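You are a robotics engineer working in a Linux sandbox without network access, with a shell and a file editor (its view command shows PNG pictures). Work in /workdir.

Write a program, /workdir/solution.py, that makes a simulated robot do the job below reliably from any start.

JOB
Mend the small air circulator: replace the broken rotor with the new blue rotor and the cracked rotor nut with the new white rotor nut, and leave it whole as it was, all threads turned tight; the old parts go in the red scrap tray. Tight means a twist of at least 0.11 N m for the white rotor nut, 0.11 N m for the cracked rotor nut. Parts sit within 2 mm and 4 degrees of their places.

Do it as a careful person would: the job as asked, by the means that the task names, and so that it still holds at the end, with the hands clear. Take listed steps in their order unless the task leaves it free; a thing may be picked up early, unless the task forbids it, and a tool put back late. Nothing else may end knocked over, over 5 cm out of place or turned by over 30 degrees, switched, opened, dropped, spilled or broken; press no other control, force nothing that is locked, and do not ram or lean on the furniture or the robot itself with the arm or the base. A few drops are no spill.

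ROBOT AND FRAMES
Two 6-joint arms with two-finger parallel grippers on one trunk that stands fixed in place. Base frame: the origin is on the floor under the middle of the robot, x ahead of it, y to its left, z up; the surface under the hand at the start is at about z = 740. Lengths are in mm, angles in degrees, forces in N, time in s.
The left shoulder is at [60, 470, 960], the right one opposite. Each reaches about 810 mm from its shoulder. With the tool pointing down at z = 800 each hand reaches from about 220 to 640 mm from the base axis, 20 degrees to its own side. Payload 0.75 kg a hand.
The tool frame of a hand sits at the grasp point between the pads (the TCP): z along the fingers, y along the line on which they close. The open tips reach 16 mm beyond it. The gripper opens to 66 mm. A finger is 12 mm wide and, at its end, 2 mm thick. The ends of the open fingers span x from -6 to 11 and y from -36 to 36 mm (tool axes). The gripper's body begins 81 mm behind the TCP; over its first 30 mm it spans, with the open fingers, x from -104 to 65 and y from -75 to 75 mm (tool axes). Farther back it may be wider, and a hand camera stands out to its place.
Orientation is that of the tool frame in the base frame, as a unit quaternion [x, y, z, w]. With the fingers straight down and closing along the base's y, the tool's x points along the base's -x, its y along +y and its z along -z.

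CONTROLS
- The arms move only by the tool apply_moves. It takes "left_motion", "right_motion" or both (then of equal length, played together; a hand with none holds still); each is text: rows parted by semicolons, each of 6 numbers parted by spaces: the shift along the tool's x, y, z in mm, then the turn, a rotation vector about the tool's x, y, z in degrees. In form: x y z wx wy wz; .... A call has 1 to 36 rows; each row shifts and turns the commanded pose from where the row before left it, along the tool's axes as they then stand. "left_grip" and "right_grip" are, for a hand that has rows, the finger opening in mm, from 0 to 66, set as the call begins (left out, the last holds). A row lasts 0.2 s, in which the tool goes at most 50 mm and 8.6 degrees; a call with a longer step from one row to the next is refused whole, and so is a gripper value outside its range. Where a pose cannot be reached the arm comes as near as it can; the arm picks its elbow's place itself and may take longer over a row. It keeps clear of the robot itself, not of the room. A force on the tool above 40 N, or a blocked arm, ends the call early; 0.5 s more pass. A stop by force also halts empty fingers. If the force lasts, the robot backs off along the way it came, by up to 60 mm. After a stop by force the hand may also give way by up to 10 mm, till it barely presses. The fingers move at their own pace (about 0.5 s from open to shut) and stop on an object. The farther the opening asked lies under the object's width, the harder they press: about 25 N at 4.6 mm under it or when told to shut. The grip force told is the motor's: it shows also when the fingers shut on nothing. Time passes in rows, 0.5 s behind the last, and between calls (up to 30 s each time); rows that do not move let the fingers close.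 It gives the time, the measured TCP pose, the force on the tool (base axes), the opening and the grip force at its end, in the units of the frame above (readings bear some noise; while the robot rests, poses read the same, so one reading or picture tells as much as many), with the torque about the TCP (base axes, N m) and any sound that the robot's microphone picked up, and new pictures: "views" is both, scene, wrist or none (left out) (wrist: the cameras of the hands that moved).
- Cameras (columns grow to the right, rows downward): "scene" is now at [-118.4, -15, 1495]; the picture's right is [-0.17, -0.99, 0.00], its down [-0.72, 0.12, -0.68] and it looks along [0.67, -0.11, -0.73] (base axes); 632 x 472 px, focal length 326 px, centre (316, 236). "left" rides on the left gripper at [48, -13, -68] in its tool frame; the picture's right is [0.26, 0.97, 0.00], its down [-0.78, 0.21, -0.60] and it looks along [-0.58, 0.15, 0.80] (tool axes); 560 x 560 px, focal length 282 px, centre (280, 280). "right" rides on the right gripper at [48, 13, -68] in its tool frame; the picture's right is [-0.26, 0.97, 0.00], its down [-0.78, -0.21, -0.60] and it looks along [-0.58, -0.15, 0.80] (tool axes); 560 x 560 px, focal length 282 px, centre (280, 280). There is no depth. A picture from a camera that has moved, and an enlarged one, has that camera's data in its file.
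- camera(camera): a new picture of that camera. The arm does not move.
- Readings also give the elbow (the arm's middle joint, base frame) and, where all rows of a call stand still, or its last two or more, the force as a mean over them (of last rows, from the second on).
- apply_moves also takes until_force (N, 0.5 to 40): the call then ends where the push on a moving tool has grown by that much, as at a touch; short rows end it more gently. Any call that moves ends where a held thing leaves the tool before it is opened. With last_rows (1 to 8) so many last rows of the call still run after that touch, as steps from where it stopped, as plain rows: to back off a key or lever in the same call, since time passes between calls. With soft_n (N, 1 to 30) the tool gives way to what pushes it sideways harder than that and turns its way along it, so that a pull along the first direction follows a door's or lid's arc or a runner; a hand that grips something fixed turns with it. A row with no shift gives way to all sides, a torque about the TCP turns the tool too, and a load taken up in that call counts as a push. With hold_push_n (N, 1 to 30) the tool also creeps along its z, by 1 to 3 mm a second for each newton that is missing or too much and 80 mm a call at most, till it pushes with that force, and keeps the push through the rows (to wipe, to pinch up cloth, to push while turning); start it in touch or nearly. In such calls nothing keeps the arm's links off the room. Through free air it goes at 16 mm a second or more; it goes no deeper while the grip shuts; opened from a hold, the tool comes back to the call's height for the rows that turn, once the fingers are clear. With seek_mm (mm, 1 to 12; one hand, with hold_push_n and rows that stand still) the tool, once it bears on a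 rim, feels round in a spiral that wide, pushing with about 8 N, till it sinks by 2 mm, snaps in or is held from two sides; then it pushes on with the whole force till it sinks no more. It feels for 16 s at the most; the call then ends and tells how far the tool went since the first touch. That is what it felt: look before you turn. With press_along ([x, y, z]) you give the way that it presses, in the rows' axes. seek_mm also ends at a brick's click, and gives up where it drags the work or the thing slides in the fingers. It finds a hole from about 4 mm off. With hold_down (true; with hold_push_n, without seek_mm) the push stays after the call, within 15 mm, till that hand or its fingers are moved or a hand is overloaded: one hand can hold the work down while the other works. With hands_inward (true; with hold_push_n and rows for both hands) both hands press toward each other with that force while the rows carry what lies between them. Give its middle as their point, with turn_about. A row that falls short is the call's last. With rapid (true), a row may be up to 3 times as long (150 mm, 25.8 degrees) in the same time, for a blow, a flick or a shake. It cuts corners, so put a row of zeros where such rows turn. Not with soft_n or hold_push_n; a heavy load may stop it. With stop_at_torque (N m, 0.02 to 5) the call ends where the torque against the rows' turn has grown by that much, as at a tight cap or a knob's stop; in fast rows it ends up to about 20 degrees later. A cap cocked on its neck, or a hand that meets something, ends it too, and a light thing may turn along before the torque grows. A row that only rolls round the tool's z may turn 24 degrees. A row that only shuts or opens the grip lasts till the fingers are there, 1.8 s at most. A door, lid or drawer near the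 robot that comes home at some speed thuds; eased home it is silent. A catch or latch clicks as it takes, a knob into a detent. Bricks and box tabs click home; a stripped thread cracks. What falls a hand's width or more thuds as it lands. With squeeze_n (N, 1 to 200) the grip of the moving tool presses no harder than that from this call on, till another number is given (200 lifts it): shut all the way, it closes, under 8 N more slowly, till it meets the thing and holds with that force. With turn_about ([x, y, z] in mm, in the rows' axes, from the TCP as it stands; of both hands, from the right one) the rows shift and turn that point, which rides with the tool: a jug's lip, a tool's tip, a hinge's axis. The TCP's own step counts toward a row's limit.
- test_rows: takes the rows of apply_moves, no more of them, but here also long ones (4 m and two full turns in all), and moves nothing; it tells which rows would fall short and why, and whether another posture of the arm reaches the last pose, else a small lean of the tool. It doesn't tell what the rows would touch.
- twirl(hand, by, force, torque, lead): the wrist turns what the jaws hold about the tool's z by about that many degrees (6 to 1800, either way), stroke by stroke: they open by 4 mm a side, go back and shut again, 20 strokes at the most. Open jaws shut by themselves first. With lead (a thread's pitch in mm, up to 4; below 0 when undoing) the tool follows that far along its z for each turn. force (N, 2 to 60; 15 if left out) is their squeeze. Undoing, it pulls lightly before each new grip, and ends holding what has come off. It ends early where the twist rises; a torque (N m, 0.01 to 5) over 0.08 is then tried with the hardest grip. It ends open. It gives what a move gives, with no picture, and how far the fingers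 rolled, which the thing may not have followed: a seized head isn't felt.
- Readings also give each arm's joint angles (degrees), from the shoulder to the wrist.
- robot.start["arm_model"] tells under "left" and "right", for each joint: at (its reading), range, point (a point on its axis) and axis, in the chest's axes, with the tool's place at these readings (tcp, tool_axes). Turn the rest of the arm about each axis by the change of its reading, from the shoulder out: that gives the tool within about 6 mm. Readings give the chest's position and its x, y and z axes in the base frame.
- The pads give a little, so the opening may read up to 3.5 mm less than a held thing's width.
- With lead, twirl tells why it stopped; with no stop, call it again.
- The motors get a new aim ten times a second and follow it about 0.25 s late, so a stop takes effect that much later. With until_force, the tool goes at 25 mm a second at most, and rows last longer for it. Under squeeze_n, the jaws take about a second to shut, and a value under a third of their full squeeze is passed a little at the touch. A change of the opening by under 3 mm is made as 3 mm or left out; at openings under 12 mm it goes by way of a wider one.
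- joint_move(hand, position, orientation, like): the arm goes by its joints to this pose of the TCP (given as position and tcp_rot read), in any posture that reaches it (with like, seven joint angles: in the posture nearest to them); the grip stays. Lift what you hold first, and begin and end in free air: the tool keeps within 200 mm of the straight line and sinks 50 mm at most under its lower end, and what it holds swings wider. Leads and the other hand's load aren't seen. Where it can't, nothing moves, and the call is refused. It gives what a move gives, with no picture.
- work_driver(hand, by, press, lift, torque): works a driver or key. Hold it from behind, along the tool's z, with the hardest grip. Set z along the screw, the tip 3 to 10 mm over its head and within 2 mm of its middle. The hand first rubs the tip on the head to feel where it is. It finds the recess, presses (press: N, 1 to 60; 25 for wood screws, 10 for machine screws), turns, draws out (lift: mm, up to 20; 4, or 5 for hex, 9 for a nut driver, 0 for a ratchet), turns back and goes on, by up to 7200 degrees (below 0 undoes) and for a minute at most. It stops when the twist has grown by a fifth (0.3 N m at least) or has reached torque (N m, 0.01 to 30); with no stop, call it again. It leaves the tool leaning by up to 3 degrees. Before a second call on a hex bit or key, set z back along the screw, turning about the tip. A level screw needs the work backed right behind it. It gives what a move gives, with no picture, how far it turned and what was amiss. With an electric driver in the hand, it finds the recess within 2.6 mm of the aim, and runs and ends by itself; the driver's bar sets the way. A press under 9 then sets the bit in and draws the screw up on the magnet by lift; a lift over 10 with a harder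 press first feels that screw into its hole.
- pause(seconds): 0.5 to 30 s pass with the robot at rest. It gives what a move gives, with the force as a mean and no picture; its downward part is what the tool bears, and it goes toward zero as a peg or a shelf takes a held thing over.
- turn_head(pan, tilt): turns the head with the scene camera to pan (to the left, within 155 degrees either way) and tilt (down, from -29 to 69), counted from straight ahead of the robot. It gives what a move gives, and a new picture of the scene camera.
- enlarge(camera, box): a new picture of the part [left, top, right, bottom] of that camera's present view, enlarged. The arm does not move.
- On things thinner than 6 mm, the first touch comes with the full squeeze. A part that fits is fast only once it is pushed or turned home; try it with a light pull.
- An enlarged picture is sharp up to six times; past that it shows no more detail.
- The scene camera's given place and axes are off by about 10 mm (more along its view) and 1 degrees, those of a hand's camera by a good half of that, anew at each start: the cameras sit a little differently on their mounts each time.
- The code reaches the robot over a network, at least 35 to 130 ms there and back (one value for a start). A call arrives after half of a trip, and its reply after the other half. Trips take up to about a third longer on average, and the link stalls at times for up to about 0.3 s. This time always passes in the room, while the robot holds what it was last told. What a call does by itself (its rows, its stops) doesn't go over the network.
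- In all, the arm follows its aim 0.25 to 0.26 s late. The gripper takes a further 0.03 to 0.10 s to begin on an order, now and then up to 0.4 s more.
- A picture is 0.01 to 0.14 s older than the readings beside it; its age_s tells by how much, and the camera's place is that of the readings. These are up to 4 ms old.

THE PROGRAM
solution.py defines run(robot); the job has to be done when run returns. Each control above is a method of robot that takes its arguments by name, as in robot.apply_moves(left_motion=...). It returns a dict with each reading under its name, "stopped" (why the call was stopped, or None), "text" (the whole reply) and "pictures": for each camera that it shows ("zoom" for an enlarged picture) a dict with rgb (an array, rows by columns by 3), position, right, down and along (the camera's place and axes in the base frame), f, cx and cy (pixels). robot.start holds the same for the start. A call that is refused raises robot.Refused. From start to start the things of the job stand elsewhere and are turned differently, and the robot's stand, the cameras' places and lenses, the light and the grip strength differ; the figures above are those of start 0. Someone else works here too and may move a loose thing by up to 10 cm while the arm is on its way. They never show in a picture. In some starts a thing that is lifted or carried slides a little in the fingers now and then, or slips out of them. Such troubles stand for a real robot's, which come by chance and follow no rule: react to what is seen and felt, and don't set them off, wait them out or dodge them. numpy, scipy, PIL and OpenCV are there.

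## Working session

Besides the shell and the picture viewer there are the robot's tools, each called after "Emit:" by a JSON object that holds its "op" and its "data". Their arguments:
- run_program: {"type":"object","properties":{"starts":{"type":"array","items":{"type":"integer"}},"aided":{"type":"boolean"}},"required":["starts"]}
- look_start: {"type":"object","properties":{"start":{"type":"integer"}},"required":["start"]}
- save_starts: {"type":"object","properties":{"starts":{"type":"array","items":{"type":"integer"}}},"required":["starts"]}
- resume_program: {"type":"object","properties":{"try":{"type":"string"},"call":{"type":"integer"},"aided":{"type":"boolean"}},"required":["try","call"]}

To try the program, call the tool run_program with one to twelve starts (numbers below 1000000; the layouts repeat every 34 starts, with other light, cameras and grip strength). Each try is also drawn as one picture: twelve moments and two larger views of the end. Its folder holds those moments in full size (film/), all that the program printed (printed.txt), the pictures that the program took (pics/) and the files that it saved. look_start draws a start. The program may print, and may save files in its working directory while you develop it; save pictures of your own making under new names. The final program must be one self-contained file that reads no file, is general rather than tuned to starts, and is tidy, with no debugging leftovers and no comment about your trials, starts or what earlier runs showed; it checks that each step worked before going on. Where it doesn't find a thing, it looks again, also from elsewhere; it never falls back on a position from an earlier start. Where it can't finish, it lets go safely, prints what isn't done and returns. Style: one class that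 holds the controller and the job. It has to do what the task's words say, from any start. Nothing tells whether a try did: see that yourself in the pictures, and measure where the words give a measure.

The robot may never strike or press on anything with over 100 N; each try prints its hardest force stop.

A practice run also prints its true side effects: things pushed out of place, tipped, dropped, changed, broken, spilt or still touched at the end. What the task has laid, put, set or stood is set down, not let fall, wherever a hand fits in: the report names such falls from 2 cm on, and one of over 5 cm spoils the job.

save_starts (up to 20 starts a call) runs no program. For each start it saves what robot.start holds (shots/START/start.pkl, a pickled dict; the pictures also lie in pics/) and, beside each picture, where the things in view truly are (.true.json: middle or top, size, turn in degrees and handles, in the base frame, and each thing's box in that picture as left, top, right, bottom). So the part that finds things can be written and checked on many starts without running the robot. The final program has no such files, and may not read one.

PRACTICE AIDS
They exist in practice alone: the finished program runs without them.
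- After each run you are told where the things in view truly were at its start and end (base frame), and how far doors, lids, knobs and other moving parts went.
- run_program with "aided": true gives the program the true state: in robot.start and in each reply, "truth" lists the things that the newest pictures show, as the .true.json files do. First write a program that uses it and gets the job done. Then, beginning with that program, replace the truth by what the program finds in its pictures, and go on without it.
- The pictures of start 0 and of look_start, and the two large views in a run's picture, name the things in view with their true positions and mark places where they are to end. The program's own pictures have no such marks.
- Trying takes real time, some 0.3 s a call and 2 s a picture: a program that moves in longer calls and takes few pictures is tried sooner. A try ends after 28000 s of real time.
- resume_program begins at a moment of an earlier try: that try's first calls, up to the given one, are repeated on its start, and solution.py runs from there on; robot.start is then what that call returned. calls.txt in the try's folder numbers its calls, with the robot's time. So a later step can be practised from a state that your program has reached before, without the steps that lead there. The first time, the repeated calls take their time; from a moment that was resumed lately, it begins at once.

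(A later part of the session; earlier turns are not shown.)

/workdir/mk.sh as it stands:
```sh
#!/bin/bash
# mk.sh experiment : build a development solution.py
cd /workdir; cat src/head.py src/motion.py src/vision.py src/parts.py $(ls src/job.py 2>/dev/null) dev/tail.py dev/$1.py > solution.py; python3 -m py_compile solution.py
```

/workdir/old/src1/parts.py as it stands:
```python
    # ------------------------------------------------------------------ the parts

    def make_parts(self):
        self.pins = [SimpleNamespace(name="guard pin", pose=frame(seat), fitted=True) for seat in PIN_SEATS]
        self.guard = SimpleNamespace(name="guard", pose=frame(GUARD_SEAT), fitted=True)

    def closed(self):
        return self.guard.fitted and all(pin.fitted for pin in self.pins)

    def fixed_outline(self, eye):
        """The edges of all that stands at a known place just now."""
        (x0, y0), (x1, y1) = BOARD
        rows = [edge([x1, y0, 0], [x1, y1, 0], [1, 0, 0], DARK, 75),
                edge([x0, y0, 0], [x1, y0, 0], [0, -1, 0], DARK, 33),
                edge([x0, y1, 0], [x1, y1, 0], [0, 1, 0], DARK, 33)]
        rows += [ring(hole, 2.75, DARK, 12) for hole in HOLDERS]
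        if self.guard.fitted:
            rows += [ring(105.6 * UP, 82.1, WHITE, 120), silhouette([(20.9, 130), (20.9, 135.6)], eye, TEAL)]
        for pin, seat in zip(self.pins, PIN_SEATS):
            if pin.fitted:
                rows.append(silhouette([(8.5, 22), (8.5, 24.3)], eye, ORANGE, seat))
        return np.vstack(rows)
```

```bash
cd /workdir && cat src/vision.py
```

```text
    # ------------------------------------------------------------------ seeing

    def picture(self, camera, box=None):
        """A new white-balanced picture, in which the board's grey is about one."""
        if box is None:
            shot = self.call("camera", camera=camera)["pictures"][camera]
        else:
            shot = self.call("enlarge", camera=camera, box=[int(v) for v in box])["pictures"]["zoom"]
        return self.develop(camera, shot)

    def develop(self, camera, shot):
        image = cv2.GaussianBlur(shot["rgb"].astype(np.float32), (0, 0), 0.7)
        if camera not in self.greys:
            pixels = image[::4, ::4].reshape(-1, 3)
            level = pixels.mean(1)
            pixels = pixels[(level > 60) & (level < 215)]
            tint = np.ptp(pixels, axis=1) / pixels.mean(1)
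            self.greys[camera] = np.median(pixels[tint <= np.percentile(tint, 30)], axis=0)
        axes = Rotation.from_matrix(np.transpose([shot["right"], shot["down"], shot["along"]])).as_matrix()
        return SimpleNamespace(image=image / self.greys[camera], focal=shot["f"], camera=camera,
                               centre=np.array([shot["cx"], shot["cy"]]), size=np.array(image.shape[1::-1]),
                               pose=frame(shot["position"] - self.origin, axes),
                               hidden=np.zeros(image.shape[:2], np.uint8))

    def look(self, arm, place=None):
        """A picture from the hand's camera, with its calibrated pose; round a given place, enlarged twice."""
        box = None
        if place is not None:
            ray = carry(inv(self.tool(arm) @ self.lens(arm, arm.fit)), place)
            middle = np.clip(ray[:2] / max(ray[2], 1) * 282 + 280, 140, 420).round()
            box = np.r_[middle - 140, middle + 140]
        return self.place_view(arm, self.picture(arm.name, box))

    def place_view(self, arm, view):
        lens = self.lens(arm, arm.fit)
        view.pose, view.q, view.hidden = self.tool(arm) @ lens, arm.q, 0 * view.hidden
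        for side in (1, -1):
            corners = carry(inv(lens), (FINGER_HULL + [0, arm.gap / 2, 0]) * [1, side, 1])
            corners[:, 2] = np.maximum(corners[:, 2], 5)
            cv2.fillConvexPoly(view.hidden, cv2.convexHull(self.project(view, corners).astype(np.int32)), 1)
        return view

    @staticmethod
    def project(view, points):
        """Pixels for points given in the camera's frame."""
        return points[..., :2] / np.maximum(points[..., 2:], 1) * view.focal + view.centre

    @staticmethod
    def sample(image, pixels):
        pixels = np.clip(pixels - 0.5, -9, 9999).astype(np.float32)
        return cv2.remap(image, pixels, None, cv2.INTER_LINEAR, borderMode=cv2.BORDER_REPLICATE)

    def shown(self, view, pixels):
        """Which pixels lie in the picture and clear of the fingers."""
        inside = ((pixels > 3) & (pixels < view.size - 3)).all(-1)
        index = np.clip(pixels, 0, view.size - 1).astype(int)
        return inside & (view.hidden[index[..., 1], index[..., 0]] == 0)

    def take_grey(self, view):
        """Renew the white balance from the bare board, wherever the view shows enough of it."""
        x, y = np.meshgrid(np.arange(-165, 130, 8.0), np.arange(-290, 260, 8.0))
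        pixels = self.project(view, carry(inv(view.pose), np.dstack([x, y, 0 * x])))
        colours = self.sample(view.image, pixels)[self.shown(view, pixels) & (np.hypot(x, y) > 130)]
        tints = np.log(colours + 0.02) - np.log(colours + 0.02).mean(1, keepdims=True)
        colours = colours[(np.abs(tints).max(1) < 0.2) & (colours.mean(1) > 0.5) & (colours.mean(1) < 1.5)]
        if len(colours) > 150:
            grey = np.median(colours, axis=0)
            self.greys[view.camera] = self.greys[view.camera] * grey
            view.image = view.image / grey

    def blob_map(self, view, colour, centre, radius, span, cell=2.0):
        """How well a level disc of this colour and size stands out, on a grid around the centre."""
        margin = int(3 * radius / cell)
        steps = np.arange(-int(span / cell) - margin, int(span / cell) + margin + 1) * cell
        x, y = np.meshgrid(steps, steps)
        places = np.dstack([x, y, 0 * x]) + centre
        pixels = self.project(view, carry(inv(view.pose), places))
        layer = self.sample(view.image, pixels) @ colour
        score = (cv2.GaussianBlur(layer, (0, 0), 0.55 * radius / cell)
                 - cv2.GaussianBlur(layer, (0, 0), 1.4 * radius / cell)) * self.shown(view, pixels)
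        return score[margin:-margin, margin:-margin], places[margin:-margin, margin:-margin]

    def scan(self, view, thing, pose, span, turns):
        """Try a thing's outline at shifts and turns round a pose. Gives the best score and its pose."""
        steps = np.arange(-(span // thing.pitch), span // thing.pitch + 1) * thing.pitch
        shifts = np.array([[x, y, 0] for x in steps for y in steps])
        best = (-1, pose)
        for turn in turns:
            turned = pose @ upright(0, turn)
            outline = placed(turned, thing.outline(carry(inv(turned), view.pose[:3, 3])))
            outline = outline[::len(outline) // 100 + 1]
            inner, outer = (self.project(view, carry(inv(view.pose), shifts[:, None] + outline[:, :3] + side))
                            for side in (-thing.pitch * outline[:, 6:9], thing.pitch * outline[:, 6:9]))
            drops = ((self.sample(view.image, inner) - self.sample(view.image, outer)) * outline[:, 9:]).sum(2)
            scores = (np.clip(drops / 0.25, -0.3, 1) * self.shown(view, inner) * self.shown(view, outer)).mean(1)
            if scores.max() > best[0]:
                best = (scores.max(), shifted(turned, shifts[scores.argmax()]))
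        return best

    def find_edges(self, view, relative, outline, reach):
        """Search across each point of the outline for the place where its colour ends."""
        points = carry(relative, outline[:, :3])
        pixels = self.project(view, points)
        tangents, outs = (self.project(view, points + 0.01 * outline[:, k:k + 3] @ relative[:3, :3].T) - pixels
                          for k in (3, 6))
        normals = np.c_[-tangents[:, 1], tangents[:, 0]] / (norm(tangents, axis=1)[:, None] + 1e-12)
        normals *= np.sign((outs * normals).sum(1))[:, None]
        offsets = np.arange(-reach - 3, reach + 3.01, 0.5)
        colours = self.sample(view.image, pixels[:, None] + normals[:, None] * offsets[:, None])
        profiles = (colours * outline[:, None, 9:]).sum(2)
        drops = (profiles[:, :-6] - profiles[:, 6:])[:, 3:-3]
        best = (drops * (1 - 0.3 * (offsets[6:-6] / reach) ** 2)).argmax(1)
        window = best[:, None] + np.arange(2, 11)
        weights = np.maximum(np.take_along_axis(-np.gradient(profiles, axis=1), window, 1), 0) ** 2 + 1e-12
        found = pixels + normals * ((weights * offsets[window]).sum(1) / weights.sum(1))[:, None]
        visible = self.shown(view, pixels) & (points[:, 2] > 15)
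        return found, normals, visible, visible & (drops.max(1) > 0.07) & self.shown(view, found)

    def match(self, view, relative, shape, spread, reach, start=None, grain=1):
        """Fit a shape's pose in the camera's frame to the edges in the view.

        The spread (deviations or a covariance, in the shape's frame) tells how sure the given pose is;
        reach and grain, in pixels, how far off its edges may lie at first and in the end.
        """
        prior = inv(spread if np.ndim(spread) == 2 else np.diag(np.square(spread)))
        step = np.zeros(6) if start is None else start
        reaches = [max(grain + 1, reach * 0.65 ** k) for k in range(int(np.log(max(reach / 2, 1)) / 0.43) + 3)]
        for reach in reaches:
            outline = shape(inv(relative @ nudge(step))[:3, 3])
            found, normals, visible, good = self.find_edges(view, relative @ nudge(step), outline, reach)

            def misses(x):
                pixels = self.project(view, carry(relative @ nudge(x), outline[good, :3]))
                return ((pixels - found[good]) * normals[good]).sum(1)

            scale = max(grain / 2, reach / 5)
            for _ in range(4):
                miss, jacobian = slopes(misses, step)
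                weights = 1 / (scale ** 2 + miss ** 2) / 3
                information = jacobian.T @ (jacobian * weights[:, None])
                step = step - np.linalg.solve(information + prior, jacobian.T @ (weights * miss) + prior @ step)
        pose = relative @ nudge(step)
        miss, jacobian = slopes(lambda x: misses(step_of(nudge(step) @ nudge(x))), np.zeros(6))
        weights = 1 / (scale ** 2 + miss ** 2) / 3
        hits = int((np.abs(miss) < grain).sum())
        return SimpleNamespace(pose=pose, hits=hits, share=hits / max(visible.sum(), 1), odds=step @ prior @ step,
                               information=jacobian.T @ (jacobian * weights[:, None]),
                               gradient=jacobian.T @ (weights * miss))

    # ------------------------------------------------------------------ calibrating

    def seen_from(self, arm, q, fit):
        """The work frame in the camera's frame; without joint angles, the tool's frame in it."""
        lens = self.lens(arm, fit)
        return inv(lens if q is None else self.tool(arm, q, fit) @ lens)

    def expected(self, arm, q):
        """What seen_from gives with the present calibration, and the covariance of that."""
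        relative = self.seen_from(arm, q, arm.fit)
        jacobian = slopes(lambda fit: step_of(inv(relative) @ self.seen_from(arm, q, fit)), arm.fit)[1]
        return relative, jacobian @ arm.doubt @ jacobian.T + self.view_noise(relative, q)

    @staticmethod
    def view_noise(relative, q):
        """The scatter that no calibration explains, as a covariance in the seen frame."""
        if q is None:
            return np.diag(np.square([0.4, 0.4, 0.4, 0.4, 0.4, 0.4]))
        ahead = relative.copy()
        ahead[2, 3] -= 80
        jacobian = slopes(lambda x: step_of(inv(ahead) @ nudge(x) @ ahead), np.zeros(6))[1]
        return jacobian @ np.diag(VIEW_NOISE ** 2) @ jacobian.T

    def learn(self, arm, q, result):
        """Add a matched view to the arm's calibration, and fit the calibration to all views."""
        damping = inv(np.eye(6) + result.information @ self.view_noise(result.pose, q))
        arm.views.append((q, inv(result.pose), damping @ result.information, damping @ result.gradient))
        for _ in range(2):
            information, gradient = np.diag(FIT_SPREAD ** -2), arm.fit / FIT_SPREAD ** 2
            for q, back, weight, pull in arm.views:
                miss, jacobian = slopes(lambda fit: step_of(back @ self.seen_from(arm, q, fit)), arm.fit)
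                information = information + jacobian.T @ weight @ jacobian
                gradient = gradient + jacobian.T @ (weight @ miss + pull)
            arm.doubt = inv(information)
            arm.fit = arm.fit - arm.doubt @ gradient

    def sight_fingers(self, arm, view):
        """Find the camera's place on the hand from the outline of the open fingers."""
        outline = np.vstack([
            edge(*(ends + [0, arm.gap / 2, 0]) * [1, side, 1], np.multiply(out, [1, side, 1]), DARK, count)
            for ends, out, count in zip(FINGER_EDGES, ([1, 1, 0], [0, -1, 1], [-1, -1, 0]), (20, 6, 30))
            for side in (1, -1)])
        shade = SimpleNamespace(**vars(view))
        shade.image, shade.hidden = np.minimum(view.image, 0.75), 0 * view.hidden
        relative, spread = self.expected(arm, None)
        result = max((self.match(shade, relative, lambda eye: outline, spread, reach) for reach in (60, 35, 15)),
                     key=lambda result: result.hits)
        if result.share > 0.75:
            self.learn(arm, None, result)
        self.place_view(arm, view)

    def sight_scene(self, arm, view):
        """Match the closed fan and the board in a view from the hand, and learn from it. Tells whether it fitted."""
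        relative, spread = self.expected(arm, view.q)
        marks = self.scene_outline(view.pose[:3, 3])[::5, :3]
        marks = marks[self.shown(view, self.project(view, carry(relative, marks)))]
        if len(marks) < 6:
            return False
        jacobian = slopes(lambda x: self.project(view, carry(relative @ nudge(x), marks)).ravel(), np.zeros(6))[1]
        blur = np.sqrt(np.percentile(((jacobian @ spread) * jacobian).sum(1), 80))
        start = self.first_guess(view, relative, spread) if blur > 3 and len(arm.views) < 3 else None
        result = self.match(view, relative, self.scene_outline, 2 * spread, np.clip(3 * blur, 5, 12), start)
        if result.hits < 40 or result.share < 0.5 or result.odds > 25:
            return False
        self.learn(arm, view.q, result)
        return True

    @staticmethod
    def scene_outline(eye):
        """The edges of the board, the empty pin holders and the closed fan."""
        (x0, y0), (x1, y1) = BOARD
        rim = ring(104.2 * UP, 82, WHITE, 120)
        return np.vstack([
            edge([x1, y0, 0], [x1, y1, 0], [1, 0, 0], DARK, 75), edge([x0, y0, 0], [x1, y0, 0], [0, -1, 0], DARK, 33),
            edge([x0, y1, 0], [x1, y1, 0], [0, 1, 0], DARK, 33), rim[np.abs(rim[:, 0]) > 14],
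            far_side(ring(134.2 * UP, 20.9, TEAL, 48), eye),
            *[placed(frame(holder), holder_outline(eye)) for holder in HOLDERS],
            *[far_side(ring(lug + 115.9 * UP, 8.5, ORANGE, 32), eye) for lug in LUGS]])

    def first_guess(self, view, relative, spread):
        """A first step toward the fan's pose in the view, from the coloured hub and pins."""
        marks, pixels = [], []
        for colour, centre, radius in self.coloured_marks():
            score, places = self.blob_map(view, colour, centre, radius, 55, 1.5)
            best = np.unravel_index(score.argmax(), score.shape)
            if score[best] > 0.12:
                marks.append(centre)
                pixels.append(self.project(view, carry(relative, places[best])))
        step = np.zeros(6)
        for scale in (40, 20, 10, 5, 3, 3) if marks else ():
            miss, jacobian = slopes(
                lambda x: (self.project(view, carry(relative @ nudge(x), marks)) - pixels).ravel(), step)
            weights = np.repeat(1 / (1 + (norm(miss.reshape(-1, 2), axis=1) / scale) ** 2), 2) / 9
            step = step - np.linalg.solve(jacobian.T @ (jacobian * weights[:, None]) + inv(spread),
                                          jacobian.T @ (weights * miss) + inv(spread) @ step)
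        return step

    @staticmethod
    def coloured_marks():
        return [(TEAL, 133 * UP, 21)] + [(ORANGE, lug + 114 * UP, 9) for lug in LUGS]

    def find_fan(self):
        """Find the fan with the head's camera and put the work frame there."""
        self.call("turn_head", pan=-8, tilt=50)
        view = self.picture("scene", [96, 71, 536, 401])
        middle = np.array([480.0, -130, 0])
        maps = [self.blob_map(view, colour, centre + middle, radius, 280, 3)
                for colour, centre, radius in self.coloured_marks()]
        score = np.prod([np.clip(score, 0, 0.4) for score, _ in maps], axis=0)
        best = np.unravel_index(score.argmax(), score.shape)
        if score[best] < 0.08 ** 3:
            raise Setback("the fan isn't seen")
        self.origin = self.origin + maps[0][1][best] * [1, 1, 0]

    def calibrate(self, arm, outlooks):
        """Look at the scene from these outlooks: place, heading from the arm's bearing, lean, distance."""
        fitted = 0
        for place, turn, lean, distance in outlooks:
            self.travel(arm, self.outlook(arm, place, turn, lean, distance), grip=66)
            view = self.look(arm, place if distance < 80 else None)
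            if distance >= 80:
                self.take_grey(view)
            if not arm.views:
                self.sight_fingers(arm, view)
            fitted += self.sight_scene(arm, view)
        if fitted < 0.6 * len(outlooks):
            arm.fit, arm.doubt, arm.views = np.zeros(18), np.diag(FIT_SPREAD ** 2), []
            raise Setback("the %s hand's camera doesn't see the fan as expected" % arm.name)

    def outlook(self, arm, place, turn, lean, distance):
        """A pose that points at the place from a distance, drawn back and leaning as far as the reach needs."""
        azimuth = self.azimuth(arm, place)
        for extra in range(60):
            pose = aim(place - 3 * extra * along(azimuth), azimuth + turn, lean + extra / 2) @ frame(-distance * UP)
            if self.joints_for(arm, pose) is not None:
                break
        return pose
```

```bash
cd /workdir && cat src/parts.py
```

```text
    # ------------------------------------------------------------------ the things

    @staticmethod
    def make_thing(name, outline, pitch, state="fixed", seat=None, level=0, turns=(0,), grain=1.0, **sizes):
        """A thing that can be found by its outline, searched in steps of its pitch and at these turns.

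        A part also has a radius, a height, the width and height of its grip, a seat in the fan
        and the height over that seat at which it enters it.
        """
        return SimpleNamespace(name=name, outline=outline, pitch=pitch, state=state, seat=seat, level=level,
                               turns=turns, grain=grain, pose=frame(level * UP), proud=0, refuted=[], **sizes)

    def make_parts(self):
        make = self.make_thing
        nut = dict(pitch=2.5, seat=100 * UP, grain=2.5, radius=14, height=18, width=24.2, grip=5, entry=10, pinch=0)
        rotor = dict(pitch=4, seat=72 * UP, turns=range(-36, 36, 6), radius=63, height=28, width=30.8, grip=18,
                     entry=38, pinch=1.5)
        self.fan = make("fan", self.fan_outline, 2, turns=range(-24, 25, 2), radius=101)
        self.holders = [make("pin holder", holder_outline, 1, grain=1.5, radius=16) for _ in HOLDERS]
        for holder, place in zip(self.holders, HOLDERS):
            holder.pose = frame(place)
        self.tray = make("scrap tray", tray_outline, 8, "missing", turns=range(-90, 90, 6), grain=2.5, radius=85)
        self.pins = [make("guard pin", partial(silhouette, PIN, RED), 1.5, "fitted", lug + 93 * UP, grain=1.5,
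                          radius=9, height=25, width=15.5, grip=16.5, entry=11, pinch=1.5) for lug in LUGS]
        self.guard = make("guard", self.guard_outline, 3, "fitted", 94 * UP,
                          radius=101, height=42, width=40.7, grip=33, entry=7, pinch=1.5)
        self.old_nut = make("cracked rotor nut", partial(silhouette, NUT, RED), state="fitted", **nut)
        self.new_nut = make("white rotor nut", partial(silhouette, NUT, WHITE), state="missing", **nut)
        self.old_rotor = make("broken rotor", partial(rotor_outline, YELLOW), state="fitted", **rotor)
        self.new_rotor = make("blue rotor", partial(rotor_outline, BLUE), state="missing", **rotor)
        self.parts = [*self.pins, self.guard, self.old_nut, self.old_rotor, self.new_nut, self.new_rotor]
        self.follow_fan()

    def fan_outline(self, eye):
        if self.guard.state != "fitted":
            return np.vstack([rim_outline(100, 2.9), ring(100 * UP, 74.9, DARK, 60)])
        rows = rim_outline(104.2, 3.35)
        for pin, lug in zip(self.pins, LUGS):
            if pin.state == "fitted":
                head = far_side(ring(lug + 115.9 * UP, 8.5, ORANGE, 40), eye)
                rows = np.vstack([rows[norm((rows[:, :3] - lug)[:, :2], axis=1) > 13], head])
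        return rows

    def guard_outline(self, eye):
        """The hub; in the hand also the rim, which is hard to tell from the pale table."""
        hub = far_side(ring(40.2 * UP, 20.9, TEAL, 60), eye)
        return np.vstack([hub, rim_outline(10.2, 3.35)]) if self.guard.state == "held" else hub

    def seat_of(self, part):
        return carry(self.fan.pose, part.seat)

    def follow_fan(self):
        for part in self.parts:
            if part.state == "fitted":
                part.pose, part.level = self.fan.pose @ frame(part.seat + part.proud * UP), part.seat[2] + part.proud

    def locate(self, view, thing, span):
        """Measure a standing thing within span of where it is believed to be. Tells whether it is there."""
        pose = upright(np.r_[thing.pose[:2, 3], thing.level], turn_of(thing.pose))
        pose = self.scan(view, thing, pose, span, thing.turns)[1]
        relative = inv(view.pose) @ pose
        distance = norm(carry(relative, thing.outline(inv(relative)[:3, 3])[:, :3]), axis=1).mean()
        result = self.match(view, relative, thing.outline, [4, 4, 0.8, 0.3, 0.3, 4 if len(thing.turns) > 1 else 0.01],
                            max(4, 1.5 * thing.pitch * view.focal / distance), grain=thing.grain)
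        found = result.hits >= 15 and result.share > 0.55 and result.odds < 25
        if found:
            thing.pose = view.pose @ result.pose
        if thing is self.fan:
            self.follow_fan()
        return found

    def sight(self, arm, thing, span=10):
        """Take a picture from the hand and locate the thing in it."""
        return self.locate(self.look(arm, thing.pose[:3, 3] + 10 * UP if thing.radius < 20 else None), thing, span)

    def measure_hold(self, arm):
        """Measure how the held part sits in the fingers. Tells whether it was seen."""
        part = arm.held
        view = self.look(arm, carry(self.tool(arm), self.pinch(part)) if part.radius < 20 else None)
        pinch = inv(part.in_hand) @ frame(self.pinch(part))
        jacobian = slopes(lambda x: step_of(pinch @ nudge(x) @ inv(pinch)), np.zeros(6))[1]
        spread = jacobian @ np.diag(np.square([2, 0.5, 2, 0.7, 3, 3 if len(part.turns) > 1 else 1])) @ jacobian.T
        relative = inv(self.lens(arm, arm.fit)) @ part.in_hand
        for reach in (2, 5, 10):
            result = self.match(view, relative, part.outline, spread * reach / 2, reach * view.focal / 110,
                                grain=part.grain)
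            if result.hits >= 15 and result.share > 0.6:
                part.in_hand = self.lens(arm, arm.fit) @ result.pose
                return True
        return False

    def search(self, thing):
        """Look for a missing thing all over the board: with the head first, then also from the hands."""
        for arm in self.arms:
            self.park(arm)
        views = [self.picture("scene", [96, 71, 536, 401])]
        self.take_grey(views[0])
        for arm, y in [(self.right, -190), (self.right, 30), (self.left, 250)] if thing.refuted else ():
            if arm.views and not arm.held:
                self.travel(arm, self.outlook(arm, np.array([-20.0, y, 0]), 0, 5, 240), grip=66)
                views.append(self.look(arm))
                self.park(arm)
        finds = [self.scan(view, thing, frame([x, y, 0]), 45, thing.turns[::2])
                 for view in views for x in range(-160, 121, 70) for y in range(-280, 421, 70)]
        finds = [(score, pose) for score, pose in finds if norm((pose - self.fan.pose)[:2, 3]) > 95
                 and all(norm(pose[:2, 3] - place) > 15 for place in thing.refuted[1:])]
        score, pose = max(finds, key=lambda find: find[0])
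        if score < 0.3:
            thing.refuted.append(self.fan.pose[:2, 3])
            raise Setback("the %s isn't seen" % thing.name)
        thing.pose, thing.level, thing.state = pose, 0, "loose"

    # ------------------------------------------------------------------ planning

    @staticmethod
    def pinch(part):
        """The point between the pads that lies on the held part's axis."""
        return np.array([part.pinch, 0, 11.0])

    def grip_pose(self, part, place, heading, lean):
        """The tool's pose for holding the part upright with its foot at the place."""
        height = part.grip + 8 * np.sin(np.radians(lean)) + 5 * np.cos(np.radians(lean))
        return aim(place + height * UP, heading, lean) @ frame(-self.pinch(part))

    @staticmethod
    def carry_pose(part, target, heading):
        """The tool's pose that stands the held part at the target; without a heading, turned like it, too."""
        tool = inv(part.in_hand)
        if heading is None:
            return target @ tool
        return upright(target[:3, 3], heading + 90 - bearing(tool[:3, 1])) @ tool

    def bulk(self, but):
        """Upright cylinders round all that stands about, but for one part."""
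        rows = [np.c_[carry(self.fan.pose, FAN_BULK[:, :3] * [1, 1, 0])[:, :2], FAN_BULK[:, 2:]],
                [[x, y, 16, 12] for x, y, _ in HOLDERS]]
        rows += [[[*part.pose[:2, 3], part.radius, part.level + part.height]] for part in self.parts
                 if part is not but and (part.state in ("loose", "stowed") or part.state == "fitted" == self.guard.state)]
        return np.vstack(rows)

    def clear(self, part, pose):
        """Whether the open hand keeps clear of the tray's rim and of all else at this pose."""
        fingers = mirrored(FINGER_CORNERS + [0, part.width / 2 + 7, 0])
        points = carry(pose, np.vstack([fingers, mirrored(BODY_CORNERS)]))
        bulk = self.bulk(part)
        beside = norm(points[:, None, :2] - bulk[:, :2], axis=2) - bulk[:, 2]
        return points[len(fingers):, 2].min() > 30 and np.maximum(beside - 3, points[:, 2:] - bulk[:, 3]).min() > 3

    def heading_for(self, arm, part, place, lean):
        """The most fitting heading at which the arm can hold the part at this place and above it, or None."""
        best = self.azimuth(arm, place)
        if part is self.guard:
            headings = [turn_of(self.fan.pose)]
        elif part in self.pins and place[2] > 50:
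            headings = np.linspace(turn_of(self.fan.pose), best, 5)
        else:
            headings = best + np.array(sorted(range(-120, 121, 15), key=abs))
        for heading in headings:
            pose = self.grip_pose(part, place, heading, lean)
            if (place[2] > 50 or self.clear(part, pose)) and all(
                    self.joints_for(arm, shifted(pose, lift * UP)) is not None for lift in (part.entry + 20, 0)):
                return heading
        return None

    def plan(self, arm, part, places, leans=range(0, 51, 5)):
        """The least lean at which the arm can hold the part at all these places, with a heading for each."""
        for lean in leans:
            headings = [self.heading_for(arm, part, place, lean) for place in places]
            if None not in headings:
                return SimpleNamespace(lean=lean, headings=headings)
        return None

    def relay_spot(self, part):
        """A free spot on the board that both arms reach with upright fingers, or nearly so."""
        bulk = self.bulk(part)
        spots = [np.array([x, y, 0.0]) for x in range(-155, -50, 15) for y in range(-90, 300, 15)]
        spots.sort(key=lambda spot: max(norm(spot - self.mount(arm)[:3, 3]) for arm in self.arms))
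        for spot in spots:
            room = min((norm(bulk[:, :2] - spot[:2], axis=1) - bulk[:, 2]).min(),
                       (np.abs(carry(inv(self.tray.pose), spot)[:2]) - [82, 130]).max())
            if room > part.radius + 20 and all(self.plan(arm, part, [spot], (0, 10, 20)) for arm in self.arms):
                return spot
        raise Setback("no room to pass the %s from hand to hand" % part.name)
```

```bash
cd /workdir && cat src/job.py
```

```text
    # ------------------------------------------------------------------ handling

    def approach(self, arm, part, heading, lean):
        """Look at the part from just above, and bring the open fingers round it."""
        for _ in range(3):
            place = part.pose[:3, 3]
            pose = self.grip_pose(part, place, heading, lean)
            self.travel(arm, self.raised(arm, pose, pose[2, 3] + HOVER), grip=part.width + 14)
            if part.state == "fitted":
                if not self.sight(arm, self.fan, 14):
                    raise Setback("the fan isn't where it stood")
                if not self.sight(arm, part, 5) and part is not self.old_rotor:
                    raise Setback("the %s isn't seen on the fan" % part.name)
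            elif not self.sight(arm, part, 30):
                part.state = "missing"
                part.refuted.append(place[:2])
                raise Setback("the %s isn't where it was seen" % part.name)
            if norm(part.pose[:3, 3] - place) < 10:
                break
        part.refuted.clear()
        pose = self.grip_pose(part, part.pose[:3, 3], heading, lean)
        if not self.move(arm, pose):
            raise Setback("the fingers met something on the way to the %s" % part.name)
        self.settle(arm, self.pinch(part), carry(pose, self.pinch(part)), 1, 3)

    def shut_on(self, arm, part):
        self.set_grip(arm, 0)
        if abs(arm.gap - part.width) > 2.8:
            self.set_grip(arm, part.width + 14)
            raise Setback("the fingers didn't close on the %s" % part.name)

    def take_over(self, arm, part):
        """Note that the part now rides with the hand, midway between the pads."""
        part.in_hand = inv(self.tool(arm)) @ part.pose
        part.in_hand[1, 3] -= carry(part.in_hand, (part.grip + 5) * UP)[1]
        arm.held, part.state = part, "held"

    def pick(self, arm, part, plan):
        lift = part.entry + 15 if part.state in ("fitted", "stowed") else 15
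        self.approach(arm, part, plan.headings[0], plan.lean)
        self.shut_on(arm, part)
        self.take_over(arm, part)
        self.rise(arm, lift)

    def release(self, arm, state, level):
        part, arm.held = arm.held, None
        pose = self.tool(arm) @ part.in_hand
        part.pose, part.level, part.state = upright(np.r_[pose[:2, 3], level], turn_of(pose)), level, state
        self.set_grip(arm, part.width + 14)
        self.follow_fan()
        self.rise(arm, part.height - part.grip + 10)

    def set_down(self, arm, target, heading, state="loose"):
        part = arm.held
        self.travel(arm, shifted(self.carry_pose(part, target, heading), 30 * UP))
        self.measure_hold(arm)
        self.move(arm, shifted(self.carry_pose(part, target, heading), -0.5 * UP), pace=10, free=False)
        self.release(arm, state, target[2, 3])

    def insert(self, arm, host, seat, heading):
        """Bring the held part into its seat in the host, feeling round for the way in if it is blocked."""
        part = arm.held

        def over(height, offset=0):
            return shifted(self.carry_pose(part, host.pose @ frame(seat), heading), height * UP + offset)

        for attempt, offset in enumerate([0, 0] + [1.5 * along(k * 135) for k in range(8)]):
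            if attempt % 3 == 0 or attempt == 1:
                self.travel(arm, over(part.entry + 15))
                if not self.measure_hold(arm):
                    raise Setback("the %s isn't seen in the fingers" % part.name)
                if not self.sight(arm, host, 8):
                    raise Setback("the %s isn't where it stood" % host.name)
            foot, mouth = part.in_hand[:3, 3], carry(host.pose, seat + part.entry * UP) + offset
            self.move(arm, over(part.entry + 4, offset))
            self.settle(arm, foot, mouth + 3 * UP, 0.4)
            for depth in (1, 5):
                self.creep(arm, foot, mouth - depth * UP)
            if carry(self.tool(arm), foot)[2] < mouth[2] - 2.5:
                self.measure_hold(arm)
                if (self.tool(arm) @ part.in_hand)[2, 3] < mouth[2] - 2:
                    return over
            self.rise(arm, 8)
        raise Setback("the %s doesn't go into its place" % part.name)

    def need(self, arm, part, places, leans=range(0, 51, 5)):
        plan = self.plan(arm, part, places, leans)
        if plan is None:
            raise Setback("the %s hand finds no way to hold the %s" % (arm.name, part.name))
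        self.park(self.left if arm is self.right else self.right)
        return plan

    def carry_to(self, arm, part, place):
        """Pick the part up unless it is in the hand. Gives the heading for holding it at the place."""
        if arm.held is not part:
            plan = self.need(arm, part, [part.pose[:3, 3], place])
            self.pick(arm, part, plan)
            part.lean = plan.lean
        return self.need(arm, part, [place], [part.lean]).headings[0]

    def bring_within_reach(self, arm, part, place, leans):
        """Have a part stand where this arm can pick it up for the place, moving it with either arm if need be."""
        if part.state == "missing":
            self.search(part)
        if arm.held is part and not self.plan(arm, part, [place], [part.lean]):
            carrier = arm
        elif arm.held is part or part.state != "held" and self.plan(arm, part, [part.pose[:3, 3], place], leans):
            return
        else:
            plans = [(plan.lean, k) for k, other in enumerate(self.arms)
                     if (plan := self.plan(other, part, [part.pose[:3, 3]]))]
            carrier = next((other for other in self.arms if other.held is part), None)
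            if carrier is None and not plans:
                raise Setback("neither hand can get at the %s" % part.name)
            carrier = carrier or self.arms[min(plans)[1]]
        spot = self.relay_spot(part)
        self.set_down(carrier, frame(spot), self.carry_to(carrier, part, spot))

    # ------------------------------------------------------------------ the nuts

    def sweep(self, nut):
        """The lean, and the first and last heading of the widest stroke that the arm can make on the shaft."""
        arm, place = self.right, self.seat_of(nut)
        middle = self.azimuth(arm, place)
        for lean, half in ((0, 135), (8, 75), (12, 65), (16, 55), (24, 45)):
            if all(self.joints_for(arm, self.grip_pose(nut, place + 12 * UP, middle + turn, lean)) is not None
                   for turn in (-half, 0, half)):
                return lean, middle - half, middle + half
        raise Setback("the shaft is out of reach")

    def twist(self, nut, start, end, lean, push=0, pace=21, **options):
        """Turn the hand about the nut's axis from one heading to another. Tells whether it got there."""
        arm = self.right
        wound = self.winding(arm, self.pinch(nut), push)
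        path = [self.joints_for(arm, self.grip_pose(nut, nut.pose[:3, 3], heading, lean))
                for heading in np.linspace(start, end, int(abs(end - start) / pace) + 2)]
        if any(q is None for q in path):
            raise Setback("the shaft is out of reach")
        commands = [q + arm.sag + wound for q in (path[:1] * 2 if push else []) + path[1:]]
        return self.play(arm, self.spaced(arm, commands, 3), rapid=True, **options)

    def follow_thread(self, nut, turn):
        proud = np.clip(nut.proud + turn / 360 * THREAD_PITCH, 0, THREAD_LENGTH)
        nut.pose, nut.proud = shifted(nut.pose, (proud - nut.proud) * UP), proud

    def wrench(self, nut, turn, push):
        """Turn the nut a little while pressing the fan down. Gives how far the fan turned along."""
        arm, (lean, first, last) = self.right, self.sweep(nut)
        start = (first + last - turn) / 2
        self.approach(arm, nut, start, lean)
        before = turn_of(self.fan.pose)
        self.shut_on(arm, nut)
        self.twist(nut, start, start + turn, lean, push, pace=4)
        self.set_grip(arm, nut.width + 14)
        self.rise(arm, HOVER)
        if not self.sight(arm, self.fan, 14):
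            raise Setback("the fan isn't where it stood")
        return wrapped(turn_of(self.fan.pose) - before)

    def unscrew(self):
        arm, nut = self.right, self.old_nut
        if nut.state != "fitted":
            return
        for push in (10, 16, 22) if nut.proud == 0 else ():
            if self.wrench(nut, 22, push) < 10:
                break
            self.wrench(nut, -22, 0)
        lean, first, last = self.sweep(nut)
        self.approach(arm, nut, first, lean)
        turned = nut.proud / THREAD_PITCH * 360
        while turned < 2 * THREAD_LENGTH / THREAD_PITCH * 360:
            self.shut_on(arm, nut)
            self.twist(nut, first, last, lean)
            self.follow_thread(nut, last - first)
            turned += last - first
            if turned > (THREAD_LENGTH / THREAD_PITCH + 0.5) * 360:
                height = self.tool(arm)[2, 3]
                self.take_over(arm, nut)
                nut.lean = lean
                self.rise(arm, 9)
                if self.tool(arm)[2, 3] > height + 5:
                    return self.rise(arm, 12)
                arm.held, nut.state = None, "fitted"
                self.twist(nut, last, last, lean)
            self.set_grip(arm, nut.width + 14)
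            self.twist(nut, last, first, lean)
        raise Setback("the cracked nut doesn't come off")

    def screw_on(self):
        arm, nut = self.right, self.new_nut
        lean, first, last = self.sweep(nut)
        self.approach(arm, nut, last, lean)
        for _ in range(int(10 * 360 / (last - first))):
            self.shut_on(arm, nut)
            free = self.twist(nut, last, first, lean, push=3 if nut.proud > THREAD_LENGTH - 1.5 else 0,
                              stop_at_torque=0.12)
            self.set_grip(arm, nut.width + 14)
            if not free:
                break
            self.follow_thread(nut, first - last)
            self.twist(nut, first, last, lean)
        self.rise(arm, HOVER)

    def tighten(self):
        for _ in range(6):
            if self.wrench(self.new_nut, -18, 3) < -3:
                return
        raise Setback("the white nut doesn't get tight")

    # ------------------------------------------------------------------ the steps

    def prepare(self):
        for arm in self.arms:
            self.park(arm)
        if not self.right.views:
            self.find_fan()
            self.calibrate(self.right, RIGHT_OUTLOOKS)
            self.park(self.right)
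        if not self.left.views:
            self.calibrate(self.left, LEFT_OUTLOOKS)
        for thing in (self.new_nut, self.new_rotor, self.tray):
            self.search(thing)

    def draw_pin(self, pin, holder):
        arm = self.right
        heading = self.carry_to(arm, pin, holder.pose[:3, 3] + UP)
        self.insert(arm, holder, UP, heading)
        self.creep(arm, pin.in_hand[:3, 3], holder.pose[:3, 3] + 3 * UP)
        self.release(arm, "stowed", 1)

    def lay_guard_aside(self):
        self.carry_to(self.right, self.guard, GUARD_REST)
        self.set_down(self.right, upright(GUARD_REST, turn_of(self.fan.pose)), None)

    def scrap(self, part, offset):
        arm = self.left
        self.bring_within_reach(arm, part, carry(self.tray.pose, offset), range(0, 36, 5))
        heading = self.carry_to(arm, part, carry(self.tray.pose, offset))
        self.travel(arm, shifted(self.carry_pose(part, self.tray.pose @ frame(offset), heading), 110 * UP))
        if not self.sight(arm, self.tray, 40):
            self.search(self.tray)
            raise Setback("the scrap tray isn't where it was seen")
        self.set_down(arm, self.tray.pose @ frame(offset), heading, "scrapped")

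    def fit_rotor(self):
        arm, rotor = self.right, self.new_rotor
        self.bring_within_reach(arm, rotor, self.seat_of(rotor), range(0, 21, 5))
        over = self.insert(arm, self.fan, rotor.seat, self.carry_to(arm, rotor, self.seat_of(rotor)))
        self.move(arm, over(0), pace=6, free=False)
        self.release(arm, "fitted", rotor.seat[2])

    def start_nut(self):
        arm, nut = self.right, self.new_nut
        self.bring_within_reach(arm, nut, self.seat_of(nut), range(0, 21, 5))
        self.insert(arm, self.fan, nut.seat, self.carry_to(arm, nut, self.seat_of(nut)))
        nut.proud = THREAD_LENGTH
        self.release(arm, "fitted", nut.seat[2])

    def fit_guard(self):
        arm, guard = self.right, self.guard
        self.carry_to(arm, guard, self.seat_of(guard))
        self.insert(arm, self.fan, guard.seat, None)
        self.creep(arm, guard.in_hand[:3, 3], self.seat_of(guard) - 2 * UP)
        self.release(arm, "fitted", guard.seat[2])

    def fit_pin(self, pin):
        arm = self.right
        heading = self.carry_to(arm, pin, self.seat_of(pin))
        self.insert(arm, self.fan, pin.seat, heading)
        self.creep(arm, pin.in_hand[:3, 3], self.seat_of(pin) + 2 * UP)
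        self.release(arm, "fitted", pin.seat[2])
        self.press_pin(pin, heading)

    def press_pin(self, pin, heading):
        arm, top = self.right, self.seat_of(pin) + 24.5 * UP
        tip = np.array([3 + min(pin.lean / 2, 5), 0, 16])
        pose = aim(top, heading, pin.lean) @ frame(-tip)
        self.travel(arm, shifted(pose, 16 * UP), grip=0)
        self.move(arm, shifted(pose, 8 * UP))
        for push in (0, 8, 16):
            self.creep(arm, tip, top, push)
        self.rise(arm, 20)

    def steps(self):
        near, far = self.pins
        return [("finding the fan and the parts", self.prepare),
                ("drawing the first guard pin", partial(self.draw_pin, near, self.holders[1])),
                ("drawing the second guard pin", partial(self.draw_pin, far, self.holders[0])),
                ("lifting off the guard", self.lay_guard_aside),
                ("unscrewing the cracked nut", self.unscrew),
                ("putting the cracked nut in the tray", partial(self.scrap, self.old_nut, [0, 70, 4])),
                ("putting the broken rotor in the tray", partial(self.scrap, self.old_rotor, [0, -40, 4])),
                ("fitting the blue rotor", self.fit_rotor),
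                ("setting the white nut on the shaft", self.start_nut),
                ("screwing the white nut down", self.screw_on),
                ("tightening the white nut", self.tighten),
                ("fitting the guard", self.fit_guard),
                ("fitting the second guard pin", partial(self.fit_pin, far)),
                ("fitting the first guard pin", partial(self.fit_pin, near))]
```

```bash
cd /workdir && cat dev/tail.py dev/y2.py dev/y1.py
```

```text
import pickle, sys, time, traceback, os
np.set_printoptions(precision=1,suppress=True,linewidth=200)
class Logged:
    def __init__(self, robot):
        self._r=robot; self.start=robot.start; self.Refused=robot.Refused
        self.log=[('start',{},self._strip(robot.start),None)]; self.tag=None; self.base=0
    def _strip(self,r):
        d=dict(r)
        if d.get('pictures'): d['pictures']={c:{k:v for k,v in p.items() if k!='rgb'} for c,p in d['pictures'].items()}
        return d
    def n(self): return self.base+len(self.log)-1
    def __getattr__(self,n):
        f=getattr(self._r,n)
        def g(**k):
            r=f(**k); self.log.append((n,k,self._strip(r),self.tag))
            if r.get('stopped'): print('  STOP',self.n(),n,r['stopped'][:110])
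            snd=[l for l in r.get('text','').split('\n') if 'sound' in l.lower() or 'heard' in l.lower()]
            if snd: print('  SOUND',self.n(),snd)
            return r
        return g
    def save(self): pickle.dump(self.log,open('log.pkl','wb'))
def things(s): return [s.fan,s.tray,*s.holders,*s.parts]
def dump(s,name='state'):
    T=things(s)
    d=dict(origin=s.origin,greys=s.greys,true0=s.true0,n=s.robot.n(),arms=[{k:v for k,v in vars(a).items() if k!='held'}|{'held':[i for i,t in enumerate(T) if t is a.held]} for a in s.arms],
           things=[{k:v for k,v in vars(t).items() if k in('pose','state','level','proud','refuted','in_hand','lean')} for t in T])
    pickle.dump(d,open(name+'.pkl','wb'));print('== dump',name,'call',s.robot.n(),'t',s.now['t'])
def load(s,f):
    d=pickle.load(open('/workdir/runs/'+f+'.pkl','rb'));T=things(s);s.origin,s.greys,s.true0=d['origin'],d['greys'],d['true0']
    if s.robot: s.robot.base=d['n']
    for t,x in zip(T,d['things']): vars(t).update(x)
    for a,x in zip(s.arms,d['arms']): vars(a).update(x);a.held=T[x['held'][0]] if x['held'] else None
TN={'guard':'front guard','fan':'small fan body','scrap tray':'red scrap tray'}
def truth(s,name,near=None):
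    L=[(np.r_[t['centre'][:2],t['foot_top_z'][0]]-s.true0,t['yaw'],t['tilt']) for t in s.robot.log[-1][2].get('truth',[]) if t['name']==TN.get(name,name) and 'centre' in t]
    if near is not None: L=sorted(L,key=lambda x:norm(x[0]-near))[:1]
    return ' '.join('%s y%d t%d'%(p.round().astype(int).tolist(),y+90,t) for p,y,t in L)
def tr(s,*names):
    s.call('camera',camera='scene');return ' | '.join(n+' '+truth(s,n) for n in names)
def ps(P): return '%s y%.1f t%.1f'%(P[:3,3],turn_of(P),np.degrees(np.arccos(min(1,P[2,2]))))
def st(s,a,p=np.zeros(3)):
    return '%d pt %s lag %s F %s Mz %.2f gap %.1f'%(s.robot.n(),carry(s.tool(a),p),a.command-a.q-a.sag,np.array(s.now[a.name+'_wrist_force']),s.now[a.name+'_ft_torque'][2],a.gap)
def spy(s,verbose=True):
    last={};M=Mender
    def match(view,relative,shape,*a,**k):
        r=M.match(s,view,relative,shape,*a,**k);last.update(r=r,view=view,shape=shape);return r
    def show():
        r=last['r'];return 'h%d s%.2f o%.0f'%(r.hits,r.share,r.odds)
    def save(tag):
        v,r=last['view'],last['r'];im=np.clip(v.image*s.greys[v.camera],0,255)[...,::-1].astype(np.uint8).copy()
        for u in s.project(v,carry(r.pose,last['shape'](inv(r.pose)[:3,3])[:,:3])):
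            if abs(u).max()<2000: cv2.circle(im,(int(u[0]),int(u[1])),1,(0,255,0) if s.shown(v,u) else (0,0,255),-1)
        cv2.imwrite('o_%03d_%s.jpg'%(s.robot.n(),tag.replace(' ','_')),im)
        raw=np.clip(v.image*s.greys[v.camera],0,255)[...,::-1].round().astype(np.uint8)
        pickle.dump(dict(view={k:x for k,x in vars(v).items() if k not in('image','hidden')},png=cv2.imencode('.png',raw)[1],hid=cv2.imencode('.png',v.hidden)[1],grey=s.greys[v.camera],tag=tag,pose=r.pose,before=last.get('before')),open('o_%03d.pkl'%s.robot.n(),'wb'))
    def locate(view,thing,span):
        last['before']=dict(pose=thing.pose,level=thing.level,span=span,states=[p.state for p in s.parts])
        ok=M.locate(s,view,thing,span);save(thing.name)
        print('  ',s.robot.n(),'loc' if ok else 'NOLOC',thing.name,show(),ps(view.pose@last['r'].pose),'T',truth(s,thing.name,thing.pose[:3,3]));return ok
    def measure_hold(arm):
        p=arm.held;b=p.in_hand;last['before']=dict(in_hand=b,lens=s.lens(arm,arm.fit),states=[p.state for p in s.parts]);ok=M.measure_hold(s,arm);save('held '+p.name)
        print('  ',s.robot.n(),'hold' if ok else 'NOHOLD',p.name,show(),'d',step_of(p.in_hand@inv(b))[3:],p.in_hand[:3,3]-b[:3,3],ps(s.tool(arm)@p.in_hand),'T',truth(s,p.name,(s.tool(arm)@p.in_hand)[:3,3]));return ok
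    def sight_scene(arm,view):
        last['before']=None;ok=M.sight_scene(s,arm,view);save('cal');print('  ',s.robot.n(),'cal' if ok else 'NOCAL',show(),end=';');return ok
    def search(t):
        M.search(s,t);print('   search',t.name,ps(t.pose),'T',truth(s,t.name))
    def plan(arm,part,places,leans=range(0,51,5)):
        return M.plan(s,arm,part,places,leans)
    def approach(arm,part,heading,lean):
        print('  ',s.robot.n(),'approach',arm.name,part.name,'hd %.0f lean %d'%(heading,lean));M.approach(s,arm,part,heading,lean)
    def shut_on(arm,part):
        try: M.shut_on(s,arm,part)
        finally:
            if part.state!='fitted' or 'nut' not in part.name or VERBOSE: print('   shut',st(s,arm,s.pinch(part)))
    def creep(arm,point,goal,push=0):
        r=M.creep(s,arm,point,goal,push)
        if sys._getframe(1).f_code.co_name!='settle': print('  ',s.robot.n(),'creep',goal,push,'err',carry(s.tool(arm),point)-goal,'Fz',s.now[arm.name+'_wrist_force'][2])
        return r
    def twist(nut,start,end,lean,push=0,pace=21,**o):
        r=M.twist(s,nut,start,end,lean,push,pace,**o)
        if s.right.gap<30: print('   twist %.0f'%(end-start),push,'proud %.1f'%nut.proud,st(s,s.right,s.pinch(nut)),tr(s,nut.name,'fan') if VERBOSE else '')
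        return r
    for f in (match,locate,measure_hold,sight_scene,search,approach,shut_on,creep,twist): setattr(s,f.__name__,f)
VERBOSE=False
def go(s,first=0,last=99):
    for k,(name,step) in list(enumerate(s.steps()))[first:last]:
        print('##',k,name);step();dump(s,'s%02d'%(k+1))
def run(robot):
    r=Logged(robot); out=sys.stdout; sys.stdout=open('out.txt','w',buffering=1); t0=time.time()
    try:
        s=Mender(r);spy(s);s.true0=np.array([[*t['centre'][:2],749] for t in s.now.get('truth',[]) if t['name']=='small fan body']+[[0,0,749]])[0]
        main(s)
    except Exception: traceback.print_exc(file=sys.stdout)
    finally: print('real time',round(time.time()-t0),'cpu',round(time.process_time()));r.save(); sys.stdout.close(); sys.stdout=out
def ft(s):
    th=s.now['truth'];f=[t for t in th if t['name']=='small fan body'];p=sorted([t['centre'] for t in th if t['name']=='guard pin'],key=lambda c:c[1])
    return '%d/%d'%(p[0][2]-854,f[0]['tilt'])
def goto(s,a,P,G,push=0):
    s.play(a,s.spaced(a,[s.joints_for(a,P)+a.sag+s.winding(a,G,push)]));print('    ',st(s,a,G),ft(s));return s.now['heard']
def main(s):
    load(s,'029_start0/s01');a=s.right;pin=s.pins[0];G=s.pinch(pin)
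    for mode in ('pitch','roll','down','pry'):
        print('MODE',mode)
        s.approach(a,pin,0,0);P=s.grip_pose(pin,pin.pose[:3,3],0,0);Q=P@frame(G)
        if mode in('down','pry'):
            for dz in (-3,-7): goto(s,a,shifted(P,dz*UP),G,4)
        s.set_grip(a,0);print(st(s,a,G),s.now['heard']);pop=None
        if mode=='pitch': seq=[(Q@nudge([0,0,0,0,w,0])@frame(-G),-5) for w in (4,-4,8,-8,0)]
        if mode=='roll': seq=[(Q@nudge([0,0,0,w,0,0])@frame(-G),-5) for w in (3,-3,6,-6,0)]
        if mode=='down': seq=[(shifted(P,-6*UP),f) for f in (10,18)]+[(P,f) for f in (0,-4,-8)]
        if mode=='pry':
            C=np.array([9,0,16.]);seq=[(shifted(P,-6*UP)@frame(C)@nudge([0,0,0,0,w,0])@frame(-C),6) for w in (-5,-10,-15,-20,0)]
        for T,f in seq:
            if goto(s,a,T,G,f): pop=1;break
        goto(s,a,P,G)
        if pop:
            for f in (4,8,14):
                if goto(s,a,P,G,f): break
            goto(s,a,P,G)
        s.set_grip(a,30);s.rise(a,20)
VERBOSE=True
def main(s):
    go(s,0,4)
```

```bash
cd /workdir && sed -i "s/s.now\['heard'\]/s.now.get('heard')/g" dev/y2.py && ./mk.sh y2 && ls runs | tail -3
```

```text
031_start25
031_start29
032_start0
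```

Emit:
{"op": "resume_program", "data": {"try": "runs/029_start0", "call": 45, "aided": true}}

```text
start 0: the program ran to its end; ended at 158 s after 52 calls; force stops 0; side effects: sf body was pushed out of place; sf pin1 is still touched; picture: runs/033_start0/film.png
truly, at the start (base frame, mm): blue rotor middle [520.0, -61.0, 763.0], turned -90.0 degrees; front guard middle [470.0, -235.0, 864.0], turned -90.0 degrees; white rotor nut middle [326.0, -233.0, 758.0], turned 18.0 degrees; guard pin middle [470.0, -143.0, 854.0], turned -90.0 degrees; guard pin middle [470.0, -327.0, 854.0], turned -90.0 degrees; broken rotor middle [463.0, -238.0, 835.0], turned -90.0 degrees; cracked rotor nut middle [470.0, -235.0, 858.0], turned -90.0 degrees; red scrap tray top [450.0, 119.0, 753.0], turned -90.0 degrees; small fan body middle [470.0, -235.0, 804.0], turned -90.0 degrees; red scrap tray middle [450.0, 119.0, 760.0], turned -90.0 degrees; fan parts board middle [450.0, -170.0, 750.0], turned -90.0 degrees
truly, at the end (base frame, mm): blue rotor middle [520.0, -61.0, 763.0], turned -90.0 degrees; front guard middle [470.0, -230.0, 874.0], turned -95.0 degrees; white rotor nut middle [326.0, -233.0, 758.0], turned 18.0 degrees; guard pin middle [477.0, -143.0, 845.0], turned -95.0 degrees; guard pin middle [462.0, -322.0, 884.0], turned -91.0 degrees; broken rotor middle [461.0, -239.0, 847.0], turned -95.0 degrees; cracked rotor nut middle [470.0, -232.0, 869.0], turned -95.0 degrees; red scrap tray top [450.0, 119.0, 753.0], turned -90.0 degrees; small fan body middle [467.0, -243.0, 816.0], turned -95.0 degrees; fan parts board middle [450.0, -170.0, 750.0], turned -90.0 degrees; small air circulator leaflet middle [754.0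, -249.0, 873.0], turned -91.0 degrees; red scrap tray middle [450.0, 119.0, 760.0], turned -90.0 degrees
```

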